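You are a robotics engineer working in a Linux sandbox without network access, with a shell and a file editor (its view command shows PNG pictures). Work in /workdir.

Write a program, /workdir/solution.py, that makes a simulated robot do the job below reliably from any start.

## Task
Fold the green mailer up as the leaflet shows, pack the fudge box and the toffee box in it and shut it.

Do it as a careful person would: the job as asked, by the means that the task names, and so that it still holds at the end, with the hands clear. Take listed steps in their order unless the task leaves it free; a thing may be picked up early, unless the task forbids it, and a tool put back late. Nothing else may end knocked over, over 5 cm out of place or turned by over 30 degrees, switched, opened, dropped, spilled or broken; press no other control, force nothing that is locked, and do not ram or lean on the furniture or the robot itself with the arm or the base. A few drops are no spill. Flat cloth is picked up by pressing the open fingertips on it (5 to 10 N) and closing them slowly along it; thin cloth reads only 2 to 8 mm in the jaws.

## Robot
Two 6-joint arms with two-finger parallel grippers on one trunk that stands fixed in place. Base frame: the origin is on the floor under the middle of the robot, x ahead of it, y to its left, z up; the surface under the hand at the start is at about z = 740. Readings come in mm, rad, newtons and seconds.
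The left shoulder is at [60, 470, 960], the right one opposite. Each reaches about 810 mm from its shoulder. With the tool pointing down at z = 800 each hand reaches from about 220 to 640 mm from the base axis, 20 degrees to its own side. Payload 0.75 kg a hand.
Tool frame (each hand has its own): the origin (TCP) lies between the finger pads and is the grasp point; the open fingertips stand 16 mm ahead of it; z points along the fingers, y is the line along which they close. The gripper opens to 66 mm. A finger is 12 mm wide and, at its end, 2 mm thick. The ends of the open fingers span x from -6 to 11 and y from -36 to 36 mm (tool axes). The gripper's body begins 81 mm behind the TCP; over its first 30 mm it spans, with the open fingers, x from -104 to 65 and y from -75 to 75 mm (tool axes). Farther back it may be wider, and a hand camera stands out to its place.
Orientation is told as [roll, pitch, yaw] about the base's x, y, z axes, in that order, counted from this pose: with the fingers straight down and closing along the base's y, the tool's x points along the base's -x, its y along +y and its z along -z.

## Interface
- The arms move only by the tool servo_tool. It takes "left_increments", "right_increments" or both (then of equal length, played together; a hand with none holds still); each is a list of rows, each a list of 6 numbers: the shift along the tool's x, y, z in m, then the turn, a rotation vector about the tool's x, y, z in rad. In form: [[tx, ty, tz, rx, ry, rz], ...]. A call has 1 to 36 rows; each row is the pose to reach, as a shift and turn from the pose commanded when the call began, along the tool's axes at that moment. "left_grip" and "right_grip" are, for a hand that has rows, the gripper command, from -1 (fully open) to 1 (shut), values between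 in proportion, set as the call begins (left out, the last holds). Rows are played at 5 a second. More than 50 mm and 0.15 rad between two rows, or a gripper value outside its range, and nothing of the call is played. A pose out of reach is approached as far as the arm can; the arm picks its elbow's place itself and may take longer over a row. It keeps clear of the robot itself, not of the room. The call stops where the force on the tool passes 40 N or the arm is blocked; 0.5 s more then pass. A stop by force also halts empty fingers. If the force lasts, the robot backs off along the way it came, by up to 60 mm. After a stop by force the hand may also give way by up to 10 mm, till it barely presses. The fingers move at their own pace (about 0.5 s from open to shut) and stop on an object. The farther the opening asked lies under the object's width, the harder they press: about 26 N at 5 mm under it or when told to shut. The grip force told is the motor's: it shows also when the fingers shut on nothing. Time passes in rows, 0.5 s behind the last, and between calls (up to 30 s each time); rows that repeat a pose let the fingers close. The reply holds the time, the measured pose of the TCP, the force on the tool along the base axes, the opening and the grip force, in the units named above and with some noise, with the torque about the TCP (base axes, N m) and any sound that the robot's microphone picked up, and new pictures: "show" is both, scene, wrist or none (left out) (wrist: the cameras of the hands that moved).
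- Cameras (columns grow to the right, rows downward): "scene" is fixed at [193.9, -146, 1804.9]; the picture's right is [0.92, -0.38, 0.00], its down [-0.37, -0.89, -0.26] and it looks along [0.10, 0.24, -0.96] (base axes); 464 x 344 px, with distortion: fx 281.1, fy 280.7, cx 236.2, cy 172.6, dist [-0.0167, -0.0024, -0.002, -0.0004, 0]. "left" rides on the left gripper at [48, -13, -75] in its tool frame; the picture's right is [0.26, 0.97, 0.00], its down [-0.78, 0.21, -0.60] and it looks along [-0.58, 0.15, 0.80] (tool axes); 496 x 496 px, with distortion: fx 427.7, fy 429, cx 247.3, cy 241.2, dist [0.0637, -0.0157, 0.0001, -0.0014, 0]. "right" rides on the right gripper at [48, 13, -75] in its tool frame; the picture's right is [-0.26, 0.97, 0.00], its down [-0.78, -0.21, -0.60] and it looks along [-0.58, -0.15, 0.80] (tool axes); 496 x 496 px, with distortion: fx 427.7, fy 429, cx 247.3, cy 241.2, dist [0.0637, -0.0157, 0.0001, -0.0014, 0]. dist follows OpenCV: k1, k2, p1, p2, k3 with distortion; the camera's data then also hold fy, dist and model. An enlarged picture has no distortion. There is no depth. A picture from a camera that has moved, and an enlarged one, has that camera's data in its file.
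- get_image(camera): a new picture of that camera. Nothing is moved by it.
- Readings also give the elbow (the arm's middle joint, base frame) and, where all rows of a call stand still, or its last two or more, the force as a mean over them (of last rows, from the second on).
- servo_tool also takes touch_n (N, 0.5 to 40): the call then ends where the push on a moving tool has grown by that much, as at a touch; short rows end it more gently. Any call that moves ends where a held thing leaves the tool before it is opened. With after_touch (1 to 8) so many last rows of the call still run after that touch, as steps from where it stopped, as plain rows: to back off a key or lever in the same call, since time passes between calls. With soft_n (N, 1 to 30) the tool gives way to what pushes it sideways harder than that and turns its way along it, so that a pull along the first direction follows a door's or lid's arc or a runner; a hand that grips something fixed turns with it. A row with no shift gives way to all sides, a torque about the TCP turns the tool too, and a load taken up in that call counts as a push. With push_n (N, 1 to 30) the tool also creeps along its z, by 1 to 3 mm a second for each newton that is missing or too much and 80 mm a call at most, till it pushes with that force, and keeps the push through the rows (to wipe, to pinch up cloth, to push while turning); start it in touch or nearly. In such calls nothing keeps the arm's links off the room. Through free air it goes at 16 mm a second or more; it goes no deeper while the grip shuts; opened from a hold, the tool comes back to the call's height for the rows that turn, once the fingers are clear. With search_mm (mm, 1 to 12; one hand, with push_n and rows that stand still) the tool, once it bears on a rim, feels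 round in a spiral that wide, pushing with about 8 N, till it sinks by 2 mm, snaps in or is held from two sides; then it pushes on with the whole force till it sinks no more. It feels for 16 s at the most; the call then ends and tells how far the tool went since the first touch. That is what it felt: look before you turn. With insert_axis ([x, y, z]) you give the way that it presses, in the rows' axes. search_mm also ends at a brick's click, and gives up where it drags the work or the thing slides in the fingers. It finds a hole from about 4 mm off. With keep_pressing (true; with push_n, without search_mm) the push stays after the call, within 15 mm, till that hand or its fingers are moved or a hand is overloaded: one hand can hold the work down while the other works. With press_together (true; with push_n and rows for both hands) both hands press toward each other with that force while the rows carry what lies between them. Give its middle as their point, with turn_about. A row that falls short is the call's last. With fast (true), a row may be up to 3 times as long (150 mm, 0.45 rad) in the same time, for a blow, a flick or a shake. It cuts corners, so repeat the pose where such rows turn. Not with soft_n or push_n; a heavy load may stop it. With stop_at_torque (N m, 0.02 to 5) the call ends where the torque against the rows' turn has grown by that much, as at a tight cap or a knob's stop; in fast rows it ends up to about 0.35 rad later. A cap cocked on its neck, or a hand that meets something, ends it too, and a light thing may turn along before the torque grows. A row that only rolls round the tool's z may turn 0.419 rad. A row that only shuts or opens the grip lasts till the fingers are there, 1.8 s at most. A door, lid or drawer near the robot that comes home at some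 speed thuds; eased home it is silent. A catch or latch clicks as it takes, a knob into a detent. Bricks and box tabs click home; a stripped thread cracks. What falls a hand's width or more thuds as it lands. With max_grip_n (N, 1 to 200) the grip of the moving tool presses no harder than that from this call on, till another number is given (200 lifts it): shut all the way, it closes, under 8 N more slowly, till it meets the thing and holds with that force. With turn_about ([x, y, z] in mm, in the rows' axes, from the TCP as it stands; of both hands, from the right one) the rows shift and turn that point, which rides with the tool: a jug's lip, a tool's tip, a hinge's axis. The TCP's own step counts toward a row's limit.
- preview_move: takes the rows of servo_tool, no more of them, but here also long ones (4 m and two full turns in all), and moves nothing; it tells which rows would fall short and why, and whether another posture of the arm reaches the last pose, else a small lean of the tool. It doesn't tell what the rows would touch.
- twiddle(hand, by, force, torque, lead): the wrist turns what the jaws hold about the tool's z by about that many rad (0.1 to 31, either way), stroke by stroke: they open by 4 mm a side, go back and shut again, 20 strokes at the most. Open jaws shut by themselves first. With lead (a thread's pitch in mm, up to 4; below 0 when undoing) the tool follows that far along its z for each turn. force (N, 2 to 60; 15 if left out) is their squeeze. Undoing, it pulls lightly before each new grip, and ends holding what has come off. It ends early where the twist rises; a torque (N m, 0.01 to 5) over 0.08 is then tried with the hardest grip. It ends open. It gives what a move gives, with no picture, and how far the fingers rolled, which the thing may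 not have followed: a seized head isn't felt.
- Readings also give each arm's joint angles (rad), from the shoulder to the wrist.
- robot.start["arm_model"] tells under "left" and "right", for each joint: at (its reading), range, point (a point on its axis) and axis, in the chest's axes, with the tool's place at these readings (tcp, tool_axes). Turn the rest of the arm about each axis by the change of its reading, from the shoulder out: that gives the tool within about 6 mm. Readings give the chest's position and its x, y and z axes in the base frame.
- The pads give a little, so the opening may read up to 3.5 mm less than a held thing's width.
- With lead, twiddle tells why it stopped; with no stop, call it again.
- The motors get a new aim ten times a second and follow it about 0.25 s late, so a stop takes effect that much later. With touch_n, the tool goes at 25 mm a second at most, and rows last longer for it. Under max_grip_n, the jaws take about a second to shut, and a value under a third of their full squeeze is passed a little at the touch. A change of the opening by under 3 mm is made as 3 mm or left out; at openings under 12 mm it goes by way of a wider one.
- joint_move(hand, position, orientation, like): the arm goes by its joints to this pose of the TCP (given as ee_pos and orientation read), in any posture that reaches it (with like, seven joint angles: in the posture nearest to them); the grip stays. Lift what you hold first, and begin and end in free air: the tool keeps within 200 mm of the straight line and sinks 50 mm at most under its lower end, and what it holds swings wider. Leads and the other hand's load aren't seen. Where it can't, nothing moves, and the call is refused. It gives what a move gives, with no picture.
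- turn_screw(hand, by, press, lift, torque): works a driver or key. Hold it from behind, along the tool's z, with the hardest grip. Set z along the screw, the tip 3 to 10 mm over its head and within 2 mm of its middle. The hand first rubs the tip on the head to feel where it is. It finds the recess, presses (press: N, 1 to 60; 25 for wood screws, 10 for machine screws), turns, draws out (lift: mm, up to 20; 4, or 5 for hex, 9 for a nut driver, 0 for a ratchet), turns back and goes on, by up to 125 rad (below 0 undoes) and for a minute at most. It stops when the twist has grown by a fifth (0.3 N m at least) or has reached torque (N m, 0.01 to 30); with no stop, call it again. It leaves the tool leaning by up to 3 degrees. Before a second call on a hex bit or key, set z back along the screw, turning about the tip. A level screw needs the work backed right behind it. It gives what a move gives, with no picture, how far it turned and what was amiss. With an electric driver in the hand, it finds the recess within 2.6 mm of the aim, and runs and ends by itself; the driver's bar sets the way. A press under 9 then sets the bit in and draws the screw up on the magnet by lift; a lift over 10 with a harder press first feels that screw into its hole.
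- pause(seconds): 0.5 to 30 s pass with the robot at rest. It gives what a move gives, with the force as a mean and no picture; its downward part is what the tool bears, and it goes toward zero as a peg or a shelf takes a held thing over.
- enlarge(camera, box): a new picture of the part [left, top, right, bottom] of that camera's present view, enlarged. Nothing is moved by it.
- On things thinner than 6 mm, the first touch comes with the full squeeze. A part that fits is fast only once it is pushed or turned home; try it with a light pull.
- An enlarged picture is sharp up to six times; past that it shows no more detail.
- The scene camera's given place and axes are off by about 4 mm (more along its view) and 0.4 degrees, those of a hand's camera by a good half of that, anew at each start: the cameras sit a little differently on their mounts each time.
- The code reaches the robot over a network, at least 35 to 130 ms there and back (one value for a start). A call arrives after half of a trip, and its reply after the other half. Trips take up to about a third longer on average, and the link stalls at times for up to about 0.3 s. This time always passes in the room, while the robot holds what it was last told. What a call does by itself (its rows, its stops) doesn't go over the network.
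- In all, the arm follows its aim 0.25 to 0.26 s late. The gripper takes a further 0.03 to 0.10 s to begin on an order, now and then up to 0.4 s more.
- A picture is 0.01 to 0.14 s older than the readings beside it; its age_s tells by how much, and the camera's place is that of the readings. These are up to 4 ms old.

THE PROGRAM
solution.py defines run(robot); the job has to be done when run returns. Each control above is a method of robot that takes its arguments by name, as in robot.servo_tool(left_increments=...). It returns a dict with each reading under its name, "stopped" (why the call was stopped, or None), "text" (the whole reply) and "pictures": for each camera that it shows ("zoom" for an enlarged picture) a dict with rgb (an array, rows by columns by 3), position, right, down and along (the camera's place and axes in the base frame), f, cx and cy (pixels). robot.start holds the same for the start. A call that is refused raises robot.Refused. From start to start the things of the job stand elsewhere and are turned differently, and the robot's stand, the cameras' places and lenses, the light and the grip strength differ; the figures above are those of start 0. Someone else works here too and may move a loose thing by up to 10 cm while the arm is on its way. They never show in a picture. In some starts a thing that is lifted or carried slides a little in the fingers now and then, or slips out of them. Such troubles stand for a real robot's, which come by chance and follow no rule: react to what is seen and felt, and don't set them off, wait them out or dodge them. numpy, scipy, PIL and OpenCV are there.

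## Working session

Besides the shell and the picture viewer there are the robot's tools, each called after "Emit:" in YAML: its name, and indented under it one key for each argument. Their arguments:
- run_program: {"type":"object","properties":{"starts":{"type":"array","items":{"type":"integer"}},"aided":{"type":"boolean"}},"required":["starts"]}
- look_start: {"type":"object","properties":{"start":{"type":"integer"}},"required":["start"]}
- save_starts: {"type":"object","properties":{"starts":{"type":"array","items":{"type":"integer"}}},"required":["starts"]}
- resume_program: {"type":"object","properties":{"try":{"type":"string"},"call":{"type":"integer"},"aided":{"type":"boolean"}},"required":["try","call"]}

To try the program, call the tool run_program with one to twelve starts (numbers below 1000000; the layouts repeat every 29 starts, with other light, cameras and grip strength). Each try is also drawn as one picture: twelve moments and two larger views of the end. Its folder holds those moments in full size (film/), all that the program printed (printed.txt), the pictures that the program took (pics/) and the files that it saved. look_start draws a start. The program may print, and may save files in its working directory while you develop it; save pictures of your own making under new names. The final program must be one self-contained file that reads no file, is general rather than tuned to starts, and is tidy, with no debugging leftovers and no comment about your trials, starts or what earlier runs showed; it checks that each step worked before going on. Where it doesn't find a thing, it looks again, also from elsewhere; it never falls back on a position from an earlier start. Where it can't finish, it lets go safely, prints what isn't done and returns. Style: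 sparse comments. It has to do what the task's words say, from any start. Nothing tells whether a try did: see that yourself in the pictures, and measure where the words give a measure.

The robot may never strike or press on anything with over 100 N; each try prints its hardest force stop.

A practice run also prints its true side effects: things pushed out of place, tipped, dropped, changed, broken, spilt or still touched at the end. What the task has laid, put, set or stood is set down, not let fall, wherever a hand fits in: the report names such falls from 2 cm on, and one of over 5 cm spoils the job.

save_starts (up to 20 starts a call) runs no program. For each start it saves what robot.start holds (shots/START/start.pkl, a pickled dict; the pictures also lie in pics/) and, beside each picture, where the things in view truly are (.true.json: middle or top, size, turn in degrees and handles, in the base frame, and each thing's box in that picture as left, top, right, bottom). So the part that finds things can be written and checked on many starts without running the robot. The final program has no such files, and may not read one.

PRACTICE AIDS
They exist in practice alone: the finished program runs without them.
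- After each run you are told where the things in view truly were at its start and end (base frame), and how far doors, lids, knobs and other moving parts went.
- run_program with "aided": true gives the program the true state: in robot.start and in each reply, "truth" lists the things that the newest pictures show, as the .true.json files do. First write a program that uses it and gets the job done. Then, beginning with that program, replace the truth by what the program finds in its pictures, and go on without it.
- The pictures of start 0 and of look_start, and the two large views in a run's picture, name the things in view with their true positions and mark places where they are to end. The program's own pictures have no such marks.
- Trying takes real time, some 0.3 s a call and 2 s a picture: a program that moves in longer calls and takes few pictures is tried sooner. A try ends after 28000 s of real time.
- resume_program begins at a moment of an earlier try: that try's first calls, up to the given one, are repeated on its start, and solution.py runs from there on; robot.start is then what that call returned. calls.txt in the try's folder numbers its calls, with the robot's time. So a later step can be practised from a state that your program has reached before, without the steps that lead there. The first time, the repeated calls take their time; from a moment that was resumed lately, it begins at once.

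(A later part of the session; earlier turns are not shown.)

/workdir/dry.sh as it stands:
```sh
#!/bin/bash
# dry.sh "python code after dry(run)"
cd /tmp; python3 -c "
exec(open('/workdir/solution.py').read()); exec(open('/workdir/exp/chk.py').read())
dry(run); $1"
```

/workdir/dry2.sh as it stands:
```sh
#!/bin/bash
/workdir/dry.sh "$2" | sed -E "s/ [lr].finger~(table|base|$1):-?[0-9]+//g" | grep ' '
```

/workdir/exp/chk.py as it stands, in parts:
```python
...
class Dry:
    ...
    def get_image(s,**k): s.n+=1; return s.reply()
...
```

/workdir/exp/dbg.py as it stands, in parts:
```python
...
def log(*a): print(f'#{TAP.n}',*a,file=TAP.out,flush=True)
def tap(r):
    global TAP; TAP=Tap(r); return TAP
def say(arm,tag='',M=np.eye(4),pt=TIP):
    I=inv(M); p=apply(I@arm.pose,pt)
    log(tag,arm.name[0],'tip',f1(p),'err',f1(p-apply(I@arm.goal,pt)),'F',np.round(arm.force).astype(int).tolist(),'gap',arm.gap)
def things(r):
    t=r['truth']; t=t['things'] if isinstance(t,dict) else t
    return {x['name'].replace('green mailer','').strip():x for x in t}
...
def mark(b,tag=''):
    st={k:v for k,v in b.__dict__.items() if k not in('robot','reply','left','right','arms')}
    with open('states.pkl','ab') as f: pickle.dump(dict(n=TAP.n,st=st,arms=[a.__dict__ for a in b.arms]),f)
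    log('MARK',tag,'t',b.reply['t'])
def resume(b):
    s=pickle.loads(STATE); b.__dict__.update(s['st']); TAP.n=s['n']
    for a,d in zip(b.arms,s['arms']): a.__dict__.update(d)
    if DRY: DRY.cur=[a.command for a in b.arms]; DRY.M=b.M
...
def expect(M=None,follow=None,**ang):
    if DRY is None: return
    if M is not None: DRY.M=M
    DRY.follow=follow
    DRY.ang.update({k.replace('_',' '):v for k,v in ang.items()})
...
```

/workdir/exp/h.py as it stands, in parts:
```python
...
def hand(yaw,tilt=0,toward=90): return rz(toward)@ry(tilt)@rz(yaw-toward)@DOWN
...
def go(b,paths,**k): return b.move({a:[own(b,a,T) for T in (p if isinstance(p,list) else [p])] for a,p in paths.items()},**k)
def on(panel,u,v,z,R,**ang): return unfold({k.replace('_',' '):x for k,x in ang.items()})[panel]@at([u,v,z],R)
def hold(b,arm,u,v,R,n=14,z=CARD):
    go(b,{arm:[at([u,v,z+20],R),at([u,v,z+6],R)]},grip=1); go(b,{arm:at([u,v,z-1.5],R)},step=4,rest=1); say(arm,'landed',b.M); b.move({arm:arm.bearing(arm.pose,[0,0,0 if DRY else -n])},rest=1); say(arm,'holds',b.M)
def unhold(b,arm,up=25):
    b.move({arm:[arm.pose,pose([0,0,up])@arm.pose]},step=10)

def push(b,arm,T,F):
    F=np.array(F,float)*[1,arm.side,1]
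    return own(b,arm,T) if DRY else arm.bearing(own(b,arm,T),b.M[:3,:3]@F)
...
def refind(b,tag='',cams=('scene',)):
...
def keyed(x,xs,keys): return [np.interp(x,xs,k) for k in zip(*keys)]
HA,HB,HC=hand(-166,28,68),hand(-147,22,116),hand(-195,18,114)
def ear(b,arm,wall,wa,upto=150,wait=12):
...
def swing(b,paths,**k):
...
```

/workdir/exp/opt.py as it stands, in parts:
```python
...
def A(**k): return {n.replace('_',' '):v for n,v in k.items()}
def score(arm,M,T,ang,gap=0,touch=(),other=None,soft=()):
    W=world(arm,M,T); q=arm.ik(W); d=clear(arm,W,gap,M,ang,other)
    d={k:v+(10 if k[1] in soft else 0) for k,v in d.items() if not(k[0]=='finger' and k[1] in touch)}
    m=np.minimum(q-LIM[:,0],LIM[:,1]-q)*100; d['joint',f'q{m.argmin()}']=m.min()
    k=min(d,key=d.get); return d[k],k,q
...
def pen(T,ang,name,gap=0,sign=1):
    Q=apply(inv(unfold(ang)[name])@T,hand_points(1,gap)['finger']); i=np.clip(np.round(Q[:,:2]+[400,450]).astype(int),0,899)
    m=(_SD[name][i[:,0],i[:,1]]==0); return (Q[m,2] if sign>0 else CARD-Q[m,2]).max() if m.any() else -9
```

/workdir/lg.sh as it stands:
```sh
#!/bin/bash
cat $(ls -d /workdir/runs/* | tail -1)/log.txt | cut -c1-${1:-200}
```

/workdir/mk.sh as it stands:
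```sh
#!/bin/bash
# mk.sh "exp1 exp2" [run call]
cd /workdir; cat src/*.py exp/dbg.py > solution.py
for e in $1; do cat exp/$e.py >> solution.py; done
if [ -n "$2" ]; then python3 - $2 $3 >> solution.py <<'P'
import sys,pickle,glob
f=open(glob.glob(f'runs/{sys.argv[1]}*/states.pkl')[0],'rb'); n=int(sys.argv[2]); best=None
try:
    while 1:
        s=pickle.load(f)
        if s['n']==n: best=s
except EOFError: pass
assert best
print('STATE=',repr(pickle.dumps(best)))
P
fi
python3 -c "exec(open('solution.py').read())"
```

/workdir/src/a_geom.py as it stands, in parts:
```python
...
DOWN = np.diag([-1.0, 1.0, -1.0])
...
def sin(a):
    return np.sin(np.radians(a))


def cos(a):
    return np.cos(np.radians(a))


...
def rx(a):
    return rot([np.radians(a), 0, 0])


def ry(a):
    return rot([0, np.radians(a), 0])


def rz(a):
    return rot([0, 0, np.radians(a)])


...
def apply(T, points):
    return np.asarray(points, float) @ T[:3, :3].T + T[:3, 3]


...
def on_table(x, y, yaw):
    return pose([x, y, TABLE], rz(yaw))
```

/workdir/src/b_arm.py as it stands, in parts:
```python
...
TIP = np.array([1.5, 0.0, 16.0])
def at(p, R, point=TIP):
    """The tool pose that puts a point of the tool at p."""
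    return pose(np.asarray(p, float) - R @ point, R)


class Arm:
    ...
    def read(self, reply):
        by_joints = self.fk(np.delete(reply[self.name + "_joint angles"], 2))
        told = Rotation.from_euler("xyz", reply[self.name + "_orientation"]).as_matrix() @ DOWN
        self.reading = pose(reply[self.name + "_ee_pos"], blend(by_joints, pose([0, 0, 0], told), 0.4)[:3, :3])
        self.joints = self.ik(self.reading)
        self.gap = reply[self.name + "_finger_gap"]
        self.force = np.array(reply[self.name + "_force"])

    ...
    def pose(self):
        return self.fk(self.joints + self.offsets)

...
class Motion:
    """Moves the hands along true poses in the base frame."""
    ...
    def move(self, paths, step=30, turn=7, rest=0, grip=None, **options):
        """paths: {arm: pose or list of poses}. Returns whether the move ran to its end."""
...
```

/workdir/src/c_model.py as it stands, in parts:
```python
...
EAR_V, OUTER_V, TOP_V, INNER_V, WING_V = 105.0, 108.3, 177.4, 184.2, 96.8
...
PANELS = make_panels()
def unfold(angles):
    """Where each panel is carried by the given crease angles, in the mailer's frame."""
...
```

View /workdir/pics/z.png

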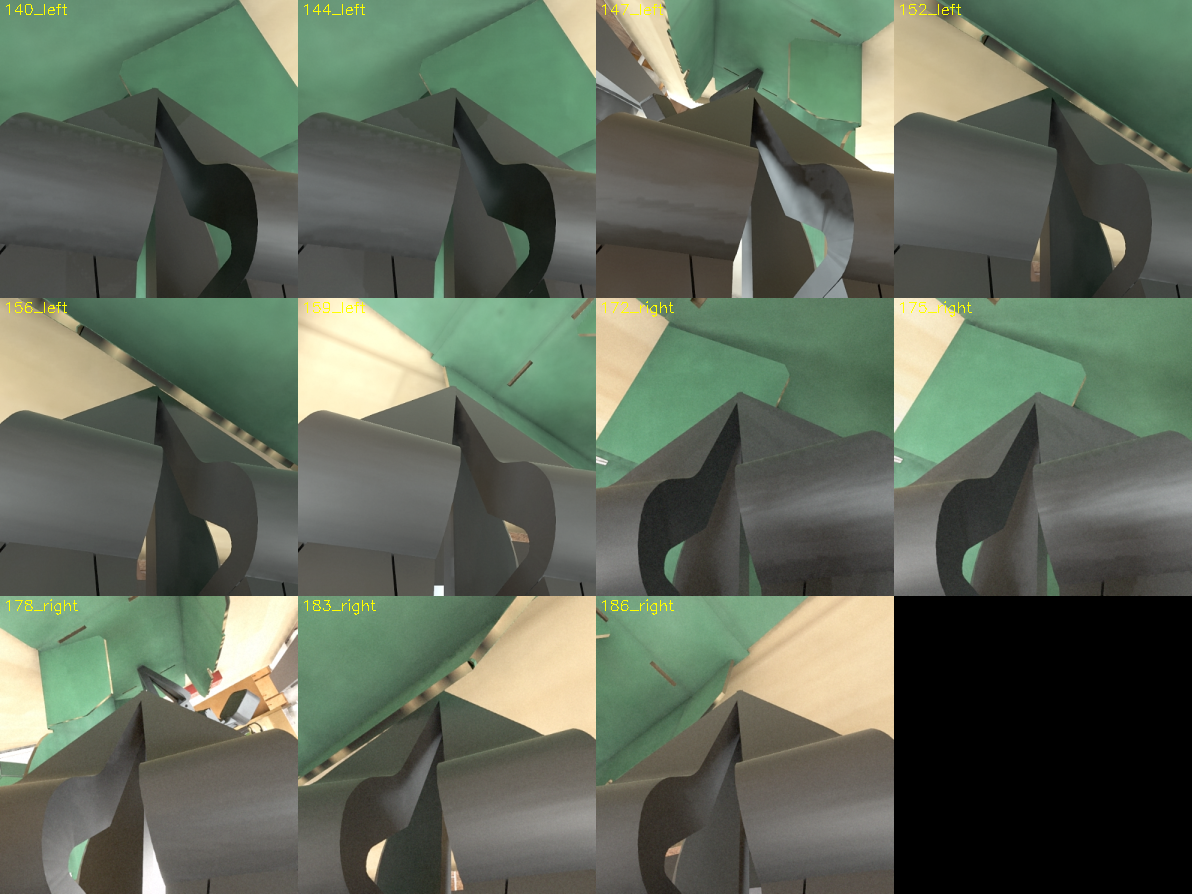

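```bash
cd /workdir
cat >> exp/h.py <<'P'
def brief(tag,*names,cams=('scene',)):
    T={}
    for c in cams: T.update(things(TAP.get_image(camera=c)))
    m=T.get('',{})
    log(tag,m.get('centre'),m.get('yaw'),m.get('tilt'),*[f"{n}={T.get(n,{}).get('now')}" for n in names])
SIDE=at([-60,240,130],hand(-100,25,90))
P
cat > exp/x13.py <<'P'
def run(robot):
    b=Motion(tap(robot)); L,R=b.arms; resume(b); expect(back=81,front=84)
    unhold(b,R); go(b,{R:at([0,50,50],HC)}); hold(b,R,0,36,HC,16)
    swing(b,{L:[at([-80,240,130],hand(90,10)),SIDE]},grip=1)
    name='left front ear'
    def P(th,r=52,n=4,up=0): return at(apply(unfold({'front':84,name:th})[name],[-(66.5+22),EAR_V+r,-n])+[0,0,up],hand(np.interp(th,[0,150],[-10,-150]),27,180-th))
    swing(b,{L:P(-25,up=80)}); go(b,{L:P(-25)})
    for th in (0,10,20,35,55,80,110,130,146):
        expect(left_front_ear=th); go(b,{L:P(th)},step=10); brief(f'{th} {L.force}','front wall',name)
    TAP.pause(seconds=10)
    expect(left_front_ear=87); go(b,{L:[P(x) for x in (125,100,75)]+[P(65,up=90)]}); refind(b,'free')
    unhold(b,R,100); swing(b,{R:at([-80,200,130],hand(90,0)),L:at([0,55,110],hand(-160,10,114))}); hold(b,L,0,36,HC,16)
    def G(th,up=0): return on('left front ear',-(66.5+43),EAR_V+45,1.3,ry(90)@rx(180)@rx(-8)@ry(0)@rz(0)@DOWN if 0 else np.array([[0,0,1],[-1,0,0],[0,-1,0.]])@ry(-6),front=84,left_front_ear=th)@pose([0,0,-up])
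    go(b,{R:[G(0,50),G(0)]},grip=0); go(b,{R:G(0)},grip=1,rest=3); say(R,'',b.M)
    for th in (10,20,35,55,80,110,130,146):
        expect(right_front_ear=th); go(b,{R:G(th)},step=10); brief(f'{th} {R.force} {R.gap}','front wall','right front ear')
    TAP.pause(seconds=10)
    expect(right_front_ear=87); go(b,{R:[G(x) for x in (130,110,88)]}); go(b,{R:G(88)},grip=.3,rest=2); go(b,{R:G(88,60)}); refind(b,'free'); mark(b)
P
./mk.sh "h x13" 031 97 && ./dry2.sh 'front|[LR](back|front) ear'
```

```text
1 r.rail~lid:7 r.big~front:11 r.finger~Router:1 r.cam~Rback ear:1 r.cam~Rwing:0
2 r.cam~Rwing:5
18 l LIMIT q4
22 l.rail~Lwing:7
24 l.rail~lid:5 l.rail~Lwing:4
26 l.rail~lid:8 l.body~lid:11 l.body~Lwing:9
29 l.rail~lid:4 l.rail~Lwing:4
32 l.rail~hand:3 l.big~hand:9 r.big~hand:3
35 l.rail~Lfront ear:12
36 l.rail~Lfront ear:12
time 70.99999999999999 calls 59
```

```bash
cd /workdir && sed -i 's/swing(b,{R:at(\[-80,200,130\],hand(90,0)),L:at(\[0,55,110\],hand(-160,10,114))})/swing(b,{R:[at([-60,240,130],hand(-195,18,114)),at([-80,200,130],hand(90,0))]}); swing(b,{L:at([0,55,110],hand(-160,10,114))})/' exp/x13.py && ./mk.sh "h x13" 031 97 && ./dry2.sh 'front|[LR](back|front) ear' | tail -3
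```

```text
36 l.rail~Lfront ear:12
37 l.rail~Lfront ear:12
time 76.29999999999998 calls 60
```

Emit:
resume_program:
  try: "031_start16"
  call: 97
  aided: true

```text
start 16: the program ran to its end; ended at 257 s after 60 calls; force stops 0; side effects: xmas box is still touched; picture: runs/032_start16/film.png
truly, at the start (base frame, mm): green mailer middle [292.0, -4.0, 741.0], turned -86.0 degrees; fudge box middle [381.0, 320.0, 751.0], turned -11.0 degrees; green mailer inside top [296.0, -3.0, 743.0], turned -86.0 degrees; toffee box middle [325.0, -384.0, 750.0], turned -127.0 degrees; green mailer left outer wall middle [283.0, 139.0, 741.0], turned to 0.0 degrees (shut 90.0, open 0.0); green mailer left back ear middle [383.0, 137.0, 741.0], turned to 0.0 degrees (shut 90.0, open 0.0); green mailer left wall top middle [280.0, 177.0, 741.0], turned to 0.0 degrees (shut 90.0, open 0.0); green mailer left inner wall middle [278.0, 214.0, 741.0], turned to 0.0 degrees (shut 90.0, open 0.0); green mailer left front ear middle [184.0, 125.0, 741.0], turned to -0.0 degrees (shut 90.0, open 0.0); green mailer back wall middle [392.0, 3.0, 741.0], turned to -0.0 degrees (shut 90.0, open 0.0); green mailer left lid wing middle [485.0, 131.0, 741.0], turned to 0.0 degrees (shut 90.0, open 0.0); green mailer right wall top middle [303.0, -184.0, 741.0], turned to 0.0 degrees (shut 90.0, open 0.0); green mailer right outer wall middle [300.0, -146.0, 741.0], turned to 0.0 degrees (shut 90.0, open 0.0); green mailer right inner wall middle [305.0, -221.0, 741.0], turned to 0.0 degrees (shut 90.0, open 0.0); green mailer right back ear middle [399.0, -132.0, 741.0], turned to 0.0 degrees (shut 90.0, open 0.0); green mailer right front ear middle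 [200.0, -145.0, 741.0], turned to -0.0 degrees (shut 90.0, open 0.0)
truly, at the end (base frame, mm): green mailer middle [402.0, 7.0, 741.0], turned -92.0 degrees; fudge box middle [381.0, 320.0, 751.0], turned -11.0 degrees; toffee box middle [325.0, -384.0, 750.0], turned -127.0 degrees; green mailer front wall middle [332.0, 10.0, 776.0], turned to 83.6 degrees (shut 90.0, open 0.0); green mailer left front ear middle [365.0, 115.0, 778.0], turned to 86.7 degrees (shut 90.0, open 0.0); green mailer right front ear middle [358.0, -99.0, 778.0], turned to 85.2 degrees (shut 90.0, open 0.0); green mailer back wall middle [474.0, 5.0, 776.0], turned to 80.4 degrees (shut 90.0, open 0.0); green mailer left outer wall middle [406.0, 150.0, 742.0], turned to 0.0 degrees (shut 90.0, open 0.0); green mailer left back ear middle [479.0, 140.0, 774.0], turned to -1.1 degrees (shut 90.0, open 0.0); green mailer right lid wing middle [484.0, -118.0, 875.0], turned to 0.1 degrees (shut 90.0, open 0.0); green mailer right outer wall middle [397.0, -136.0, 742.0], turned to 0.0 degrees (shut 90.0, open 0.0); green mailer left wall top middle [408.0, 188.0, 742.0], turned to 0.0 degrees (shut 90.0, open 0.0); green mailer right back ear middle [470.0, -130.0, 774.0], turned to -1.1 degrees (shut 90.0, open 0.0); green mailer right wall top middle [396.0, -173.0, 742.0], turned to 0.0 degrees (shut 90.0, open 0.0); green mailer lid middle [488.0, 5.0, 874.0], turned to 2.3 degrees (shut 90.0, open 0.0); green mailer left lid wing middle [487.0, 127.0, 876.0], turned to 10.4 degrees (shut 90.0, open 0.0)
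truly, parts that move: green mailer left outer wall turns from 90 (shut) to 0 (open) degrees: 0 at the start, 0 to 0 on the way, 0 at the end; green mailer left back ear turns from 90 (shut) to 0 (open) degrees: 0 at the start, -1.2 to 0 on the way, -1.1 at the end; green mailer left wall top turns from 90 (shut) to 0 (open) degrees: 0 at the start, 0 to 0 on the way, 0 at the end; green mailer left inner wall turns from 90 (shut) to 0 (open) degrees: 0 at the start, 0 to 0 on the way, -0 at the end; green mailer left front ear turns from 90 (shut) to 0 (open) degrees: -0 at the start, -14.4 to 145.9 on the way, 86.7 at the end; green mailer back wall turns from 90 (shut) to 0 (open) degrees: -0 at the start, -0 to 80.9 on the way, 80.4 at the end; green mailer left lid wing turns from 90 (shut) to 0 (open) degrees: 0 at the start, 0 to 10.4 on the way, 10.4 at the end; green mailer right wall top turns from 90 (shut) to 0 (open) degrees: 0 at the start, 0 to 0 on the way, 0 at the end
```

```bash
cd /workdir && ./lg.sh 150 | sed -E 's/ w [-0-9,]+ / /g; s/ tk [-0-9]+//'
```

```text
#101 landed r tip [1.4, -35.5, 2.7] err [1.4, 0.5, 1.6] F [-6, -6, 5] gap 0.0
#102 holds r tip [1.7, -35.6, 2.4] err [10.3, 13.1, 23.6] F [7, 9, 20] gap 0.0
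#108 0 [ 3.2 -6.8 -5.1] [403.0, 8.0, 741.0] -92.0 0 front wall=84.4 left front ear=-0.2
#110 10 [ 2.9 -7.9 -4.2] [403.0, 8.0, 741.0] -92.0 0 front wall=85.0 left front ear=8.7
#112 20 [ 2.8 -6.3 -5.7] [403.0, 8.0, 741.0] -92.0 0 front wall=85.3 left front ear=17.7
#114 35 [-5.2  4.5  3.7] [403.0, 8.0, 741.0] -92.0 0 front wall=85.4 left front ear=36.5
#116 55 [-6.8  4.9  2.9] [403.0, 8.0, 741.0] -92.0 0 front wall=85.4 left front ear=56.5
#118 80 [-7.6  4.8  2.5] [403.0, 7.0, 741.0] -92.0 0 front wall=85.4 left front ear=83.1
#120 110 [-7.   7.5  2.3] [403.0, 7.0, 741.0] -92.0 0 front wall=81.5 left front ear=112.1
#122 130 [-7.   7.1  1.7] [403.0, 7.0, 741.0] -92.0 0 front wall=79.7 left front ear=129.9
#124 146 [-8.5  7.9  1.5] [403.0, 7.0, 741.0] -92.0 0 front wall=78.1 left front ear=145.3
#127 free ([403.0, 7.0, 741.0], -2.0, 0) F 78 B 80 lid 2 |L fe 87 be -1 wg 10 |R fe - be -1 wg 0
#127    M [403.2, 7.5] -2.1
#133 landed l tip [0.4, 34.5, 3.2] err [0.4, -1.5, 2.1] F [-6, 7, 4] gap 0.0
#134 holds l tip [0.3, 34.9, 2.8] err [11.0, -11.5, 22.8] F [7, -10, 16] gap 0.0
#136  r tip [-70.3, -150.9, 43.7] err [0.7, -0.9, -0.4] F [-6, -10, 4] gap 1.8
#138 10 [-6.4 -6.8  4.6] 1.8 [404.0, 8.0, 741.0] -92.0 0 front wall=84.1 right front ear=None
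#140 20 [-5.9 -8.6  3.9] 1.8 [404.0, 8.0, 741.0] -92.0 0 front wall=84.0 right front ear=None
#142 35 [-6.4 -7.2  2.7] 1.8 [404.0, 8.0, 741.0] -92.0 0 front wall=84.1 right front ear=None
#144 55 [-4.1 -4.4  0.9] 1.9 [404.0, 8.0, 741.0] -92.0 0 front wall=84.0 right front ear=None
#146 80 [-2.3 -4.8  1.4] 1.9 [403.0, 8.0, 741.0] -92.0 0 front wall=83.6 right front ear=None
#148 110 [-1.7 -3.4 -0.2] 1.9 [403.0, 8.0, 741.0] -92.0 0 front wall=83.1 right front ear=None
#150 130 [-3.4 -3.9  1.2] 1.9 [403.0, 8.0, 741.0] -92.0 0 front wall=82.3 right front ear=None
#152 146 [-5.9 -7.4  3.4] 1.9 [402.0, 7.0, 741.0] -92.0 0 front wall=82.4 right front ear=None
#157 free ([402.0, 7.0, 741.0], -2.0, 0) F 84 B 80 lid 2 |L fe 87 be -1 wg 10 |R fe - be -1 wg 0
#157    M [401.5, 7.2] -1.8
#157 MARK  t 256.8
```

```bash
cd /workdir
cat > /tmp/a.py <<'P'
import sys
exec(open('/workdir/exp/opt.py').read())
M=on_table(410,0,0); name='left back ear'; XS=[0,35,65,100,147]
for n in list(PANELS):
    if n.startswith('right') and n!='right back ear': PANELS.pop(n)
y0=float(sys.argv[1])
x=np.array([[y0,52,70],[y0,54,90],[(y0-85)/2,48,108],[-82,26,155],[-60,28,165]],float)
def f(x,v=False):
    out=[]; qp=None
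    for th in list(range(0,104,8))+[115,130,147]:
        ang=A(back=84,front=85,left_back_ear=th,left_wing=8,left_front_ear=86)
        T=at(apply(unfold(ang)[name],[66.5+25,EAR_V+53,-5]),hand(*keyed(th,XS,x))); s=score(L,M,T,ang,touch=(name,'table','left outer','base'))
        c=s[0]+(10 if s[1][0]=='joint' or s[1][1] in('table','left inner','left top','left outer') else 0); p=pen(T,ang,name)
        out.append(max(0,26-c)**2+max(0,p-1)**2*1.5+(0 if qp is None else (np.degrees(s[2]-qp)**2).sum()*.01)); qp=s[2]
        if v: print(th,round(s[0]),s[1],round(p),np.degrees(s[2][3:]).round())
    return sum(out)
rng=np.random.default_rng(1); s=f(x); N=900
for j in range(N):
    y=x.copy(); k=rng.integers(5); y[k]+=rng.normal(size=3)*[14,4,9]*(1-.7*j/N)
    if rng.random()<.3 and k<4: y[k+1]+=y[k]-x[k]
    t=f(y)
    if t<s: x,s=y,t
print(y0,round(s),x.round().astype(int).tolist()); f(x,True)
P
export OMP_NUM_THREADS=1; (python3 /tmp/a.py 0 > /tmp/o1 & python3 /tmp/a.py -125 > /tmp/o2; wait); paste /tmp/o1 /tmp/o2
```

```text
0.0 1339 [[-68, 51, 72], [-11, 56, 93], [-47, 58, 88], [-191, 7, 144], [-98, 25, 189]]	-125.0 1292 [[-103, 59, 73], [-114, 54, 76], [-102, 51, 83], [-49, 24, 128], [-78, 25, 184]]
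0 26 ('finger', 'left top') 0 [ 58.  66. -83.]	0 16 ('cam', 'table') 1 [  66.   70. -126.]
8 23 ('finger', 'left top') 1 [ 63.  62. -77.]	8 19 ('cam', 'table') 0 [  66.   68. -130.]
16 23 ('finger', 'left top') 1 [ 69.  58. -72.]	16 20 ('cam', 'left inner') 0 [  66.   66. -133.]
24 20 ('rail', 'table') 1 [ 76.  54. -67.]	24 20 ('cam', 'left inner') -1 [  67.   64. -136.]
32 17 ('rail', 'table') 1 [ 83.  51. -63.]	32 21 ('cam', 'left inner') -1 [  67.   62. -139.]
40 16 ('rail', 'table') 0 [ 87.  51. -68.]	40 23 ('cam', 'left inner') -1 [  68.   60. -139.]
48 17 ('rail', 'table') -1 [ 87.  51. -77.]	48 25 ('cam', 'left inner') -1 [  70.   57. -138.]
56 17 ('rail', 'left inner') -3 [ 87.  52. -86.]	56 27 ('big', 'left wing') -1 [  72.   54. -137.]
64 19 ('rail', 'left inner') -3 [ 87.  53. -94.]	64 27 ('big', 'left wing') -1 [  73.   51. -135.]
72 23 ('big', 'left wing') -1 [  91.   36. -127.]	72 24 ('rail', 'left wing') -1 [  77.   40. -127.]
80 4 ('joint', 'q4') 0 [  73.   19. -139.]	80 19 ('joint', 'q4') 0 [  74.   28. -111.]
88 7 ('joint', 'q4') 2 [  16.   21. -113.]	88 4 ('joint', 'q4') 0 [ 55.  19. -79.]
96 5 ('finger', 'left front ear') 2 [  -1.   39. -129.]	96 4 ('joint', 'q4') 1 [ 20.  20. -31.]
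115 9 ('finger', 'left front ear') 2 [  -8.   44. -108.]	115 3 ('finger', 'left front ear') 0 [-13.  26.   1.]
130 18 ('rail', 'lid') -1 [-18.  44. -68.]	130 13 ('finger', 'left front ear') 0 [-25.  34.   4.]
147 13 ('rail', 'front') 0 [-29.  51. -26.]	147 12 ('rail', 'lid') 1 [-29.  48.  -5.]
```

```bash
cd /workdir && cat > exp/f.py <<'P'
class Flap:
    def __init__(s,creases,edge,outward,flip=0,tilts=(8,22),shut=False):
        s.creases,s.edge,s.out,s.flip,s.tilts,s.shut=creases,np.array([*edge,0.]),np.array([*outward,0.]),flip,tilts,shut
        s.toward=np.degrees(np.arctan2(outward[1],outward[0])); s.point=TIP+[0,(-2 if shut else 33)*cos(flip),0]
    def frame(s,a): return unfold({c:a/len(s.creases) for c in s.creases})[s.creases[-1]]
    def pose(s,a,below=0,off=0,up=0):
        F=s.frame(a); radial=F[:3,:3]@s.out; t=np.interp(a,[70,160],s.tilts)
        p=apply(F,s.edge)+radial*off-below*(radial if a>90 else np.array([0,0,1]))
        p[2]=max(p[2],(4 if s.shut else 2)*sin(t)-.8)+up
        return at(p,hand(s.toward-90+s.flip,t,s.toward),s.point)
    def force(s,a,radial,normal): R=s.frame(a)[:3,:3]; return R[:,2]*normal-R@s.out*radial
def raise_(b,arm,fl,upto,radial=8,stiff=3,below=0,a0=0,wait=0,seen=()):
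    def A(a): return push(b,arm,fl.pose(a,below),fl.force(a,np.interp(a,[0,110,150],[radial,min(radial,4),0]),stiff*min(1,(a-a0)/12)*(1+max(0,a-60)/90)))
    go(b,{arm:[fl.pose(a0,below,12,20),fl.pose(a0,below,9,7)]},grip=1 if fl.shut else -1)
    go(b,{arm:[fl.pose(a0,below,6),fl.pose(a0,below,-.5)]},step=3)
    if not below: b.move({arm:A(0)},step=4)
    aa=[a for a in (3,7,12,18,24,31,38,46,54,62,70,*range(80,170,10)) if a0+below<a<upto-3]+[upto]
    for part in np.array_split(aa,max(1,len(aa)//4) if seen else 1):
        expect(**{c.replace('left',arm.name):part[-1]/len(fl.creases) for c in fl.creases})
        b.move({arm:[A(a) for a in part]},step=7); say(arm,f'arc{part[-1]}',b.M,fl.point); brief('',*seen,cams=('scene',arm.name))
    if wait: TAP.pause(seconds=wait)
    rest=max(0,(.64 if wait else .55)*(upto-10*len(fl.creases)))
    expect(**{c.replace('left',arm.name):rest/len(fl.creases) for c in fl.creases})
    back=[fl.pose(a,below) for a in np.arange(upto-12,max(rest-12,80),-15)]; a=min(upto,max(rest-15,0) if back else upto)
    go(b,{arm:back+[pose(fl.out*12)@fl.pose(a,below),pose(fl.out*10)@fl.pose(min(a,rest),0,15,15)]},step=15)
def back_ear(b,arm,wa,upto=146):
    name='left back ear'; keys=[(-103,58,73),(-114,54,76),(-102,51,83),(-55,24,132),(-72,26,180)]
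    def P(th,r=53,n=5,up=0):
        return at(apply(unfold({'back':wa,name:th})[name],[66.5+25,EAR_V+r,-n])+[0,0,up],hand(*keyed(th,[0,35,65,100,147],keys)))
    swing(b,{arm:P(-22,120,up=70)},grip=1); go(b,{arm:[P(-22,85,up=15),P(-22)]})
    for th0,th1 in ((-10,65),(75,upto)):
        expect(**{f'{arm.name} back ear':th1}); go(b,{arm:[P(th) for th in np.linspace(th0,th1,7)]},step=12); brief('ear','back wall',f'{arm.name} back ear',f'{arm.name} lid wing',cams=('scene',arm.name))
    TAP.pause(seconds=10)
    expect(**{f'{arm.name} back ear':88})
    go(b,{arm:[P(th) for th in np.linspace(upto-15,95,4)]+[at([0,135,45],hand(-70,28,120)),at([-10,180,120],hand(-70,20,120))]},step=20); refind(b,'free',('scene',arm.name))
def front_ear(b,arm,wa,upto=148):
    def G(th,up=0): return on('left front ear',-(66.5+43),EAR_V+45,1.3,np.array([[0,0,1],[-1,0,0],[0,-1,0.]])@ry(-6),front=wa,left_front_ear=th)@pose([0,0,-up])
    swing(b,{arm:G(0,70)},grip=0); go(b,{arm:G(0)}); go(b,{arm:G(0)},grip=1,rest=3); say(arm,'',b.M)
    expect(**{f'{arm.name} front ear':upto}); go(b,{arm:[G(th) for th in np.linspace(10,upto,12)]},step=12)
    TAP.pause(seconds=10)
    expect(**{f'{arm.name} front ear':88}); go(b,{arm:[G(x) for x in (130,110,90)]}); go(b,{arm:G(90)},grip=.4,rest=2); go(b,{arm:G(90,70)}); refind(b,'free',('scene',arm.name))
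P
cat > exp/x14.py <<'P'
def run(robot):
    b=Motion(tap(robot)); L,R=b.arms; resume(b); expect(back=81,front=84)
    unhold(b,R); go(b,{R:at([0,50,50],HC)}); swing(b,{L:[at([-80,240,130],hand(90,10)),SIDE]})
    for A_,H in ((L,R),(R,L)):
        if H is L: swing(b,{H:[at([-30,200,130],HC),at([0,55,110],HC)]})
        hold(b,H,0,36,HC,16)
        back_ear(b,A_,81)
        front_ear(b,A_,84)
        if H is R: unhold(b,H,90); swing(b,{H:[at([-30,200,130],HC),SIDE]})
        mark(b)
P
./mk.sh "h f x14" 031 97 && ./dry2.sh 'front|[LR](back|front) ear'
```

```text
1 r.rail~lid:7 r.big~front:11 r.finger~Router:1 r.cam~Rback ear:1 r.cam~Rwing:0
2 r.cam~Rwing:5
13 l.big~hand:2 l.body~hand:4
17 l.big~hand:3
32 l LIMIT q5
42 r.big~hand:1 r.body~hand:4
46 r.big~hand:2
time 106.19999999999996 calls 58
```

```bash
cd /workdir && ls && wc -l src/*.py exp/*.py dev/*.py
```

```text
dev
dry.sh
dry2.sh
exp
lg.sh
mk.sh
pics
runs
shots
solution.py
src
start0
   71 src/a_geom.py
  145 src/b_arm.py
   52 src/c_model.py
   21 exp/cal0.py
   85 exp/chk.py
   51 exp/dbg.py
   41 exp/f.py
   30 exp/flat0.py
   66 exp/h.py
   31 exp/opt.py
   12 exp/plot.py
   16 exp/x1.py
   13 exp/x10.py
   21 exp/x11.py
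   21 exp/x12.py
   18 exp/x13.py
   10 exp/x14.py
   20 exp/x2.py
   19 exp/x3.py
   17 exp/x4.py
   24 exp/x5.py
   18 exp/x6.py
   31 exp/x7.py
   17 exp/x8.py
   30 exp/x9.py
   30 dev/a1.py
   23 dev/a2.py
   23 dev/a3.py
   10 dev/a4.py
   15 dev/a5.py
   11 dev/a6.py
   35 dev/a7.py
   48 dev/base.py
   17 dev/cam.py
   14 dev/e1.py
   15 dev/e10.py
   22 dev/e2.py
   17 dev/e3.py
   18 dev/e4.py
   21 dev/e5.py
   13 dev/e6.py
    6 dev/e7.py
    8 dev/e8.py
   18 dev/e9.py
   42 dev/flat.py
   30 dev/kin.py
   19 dev/mont.py
   75 dev/mot.py
 1410 total
```

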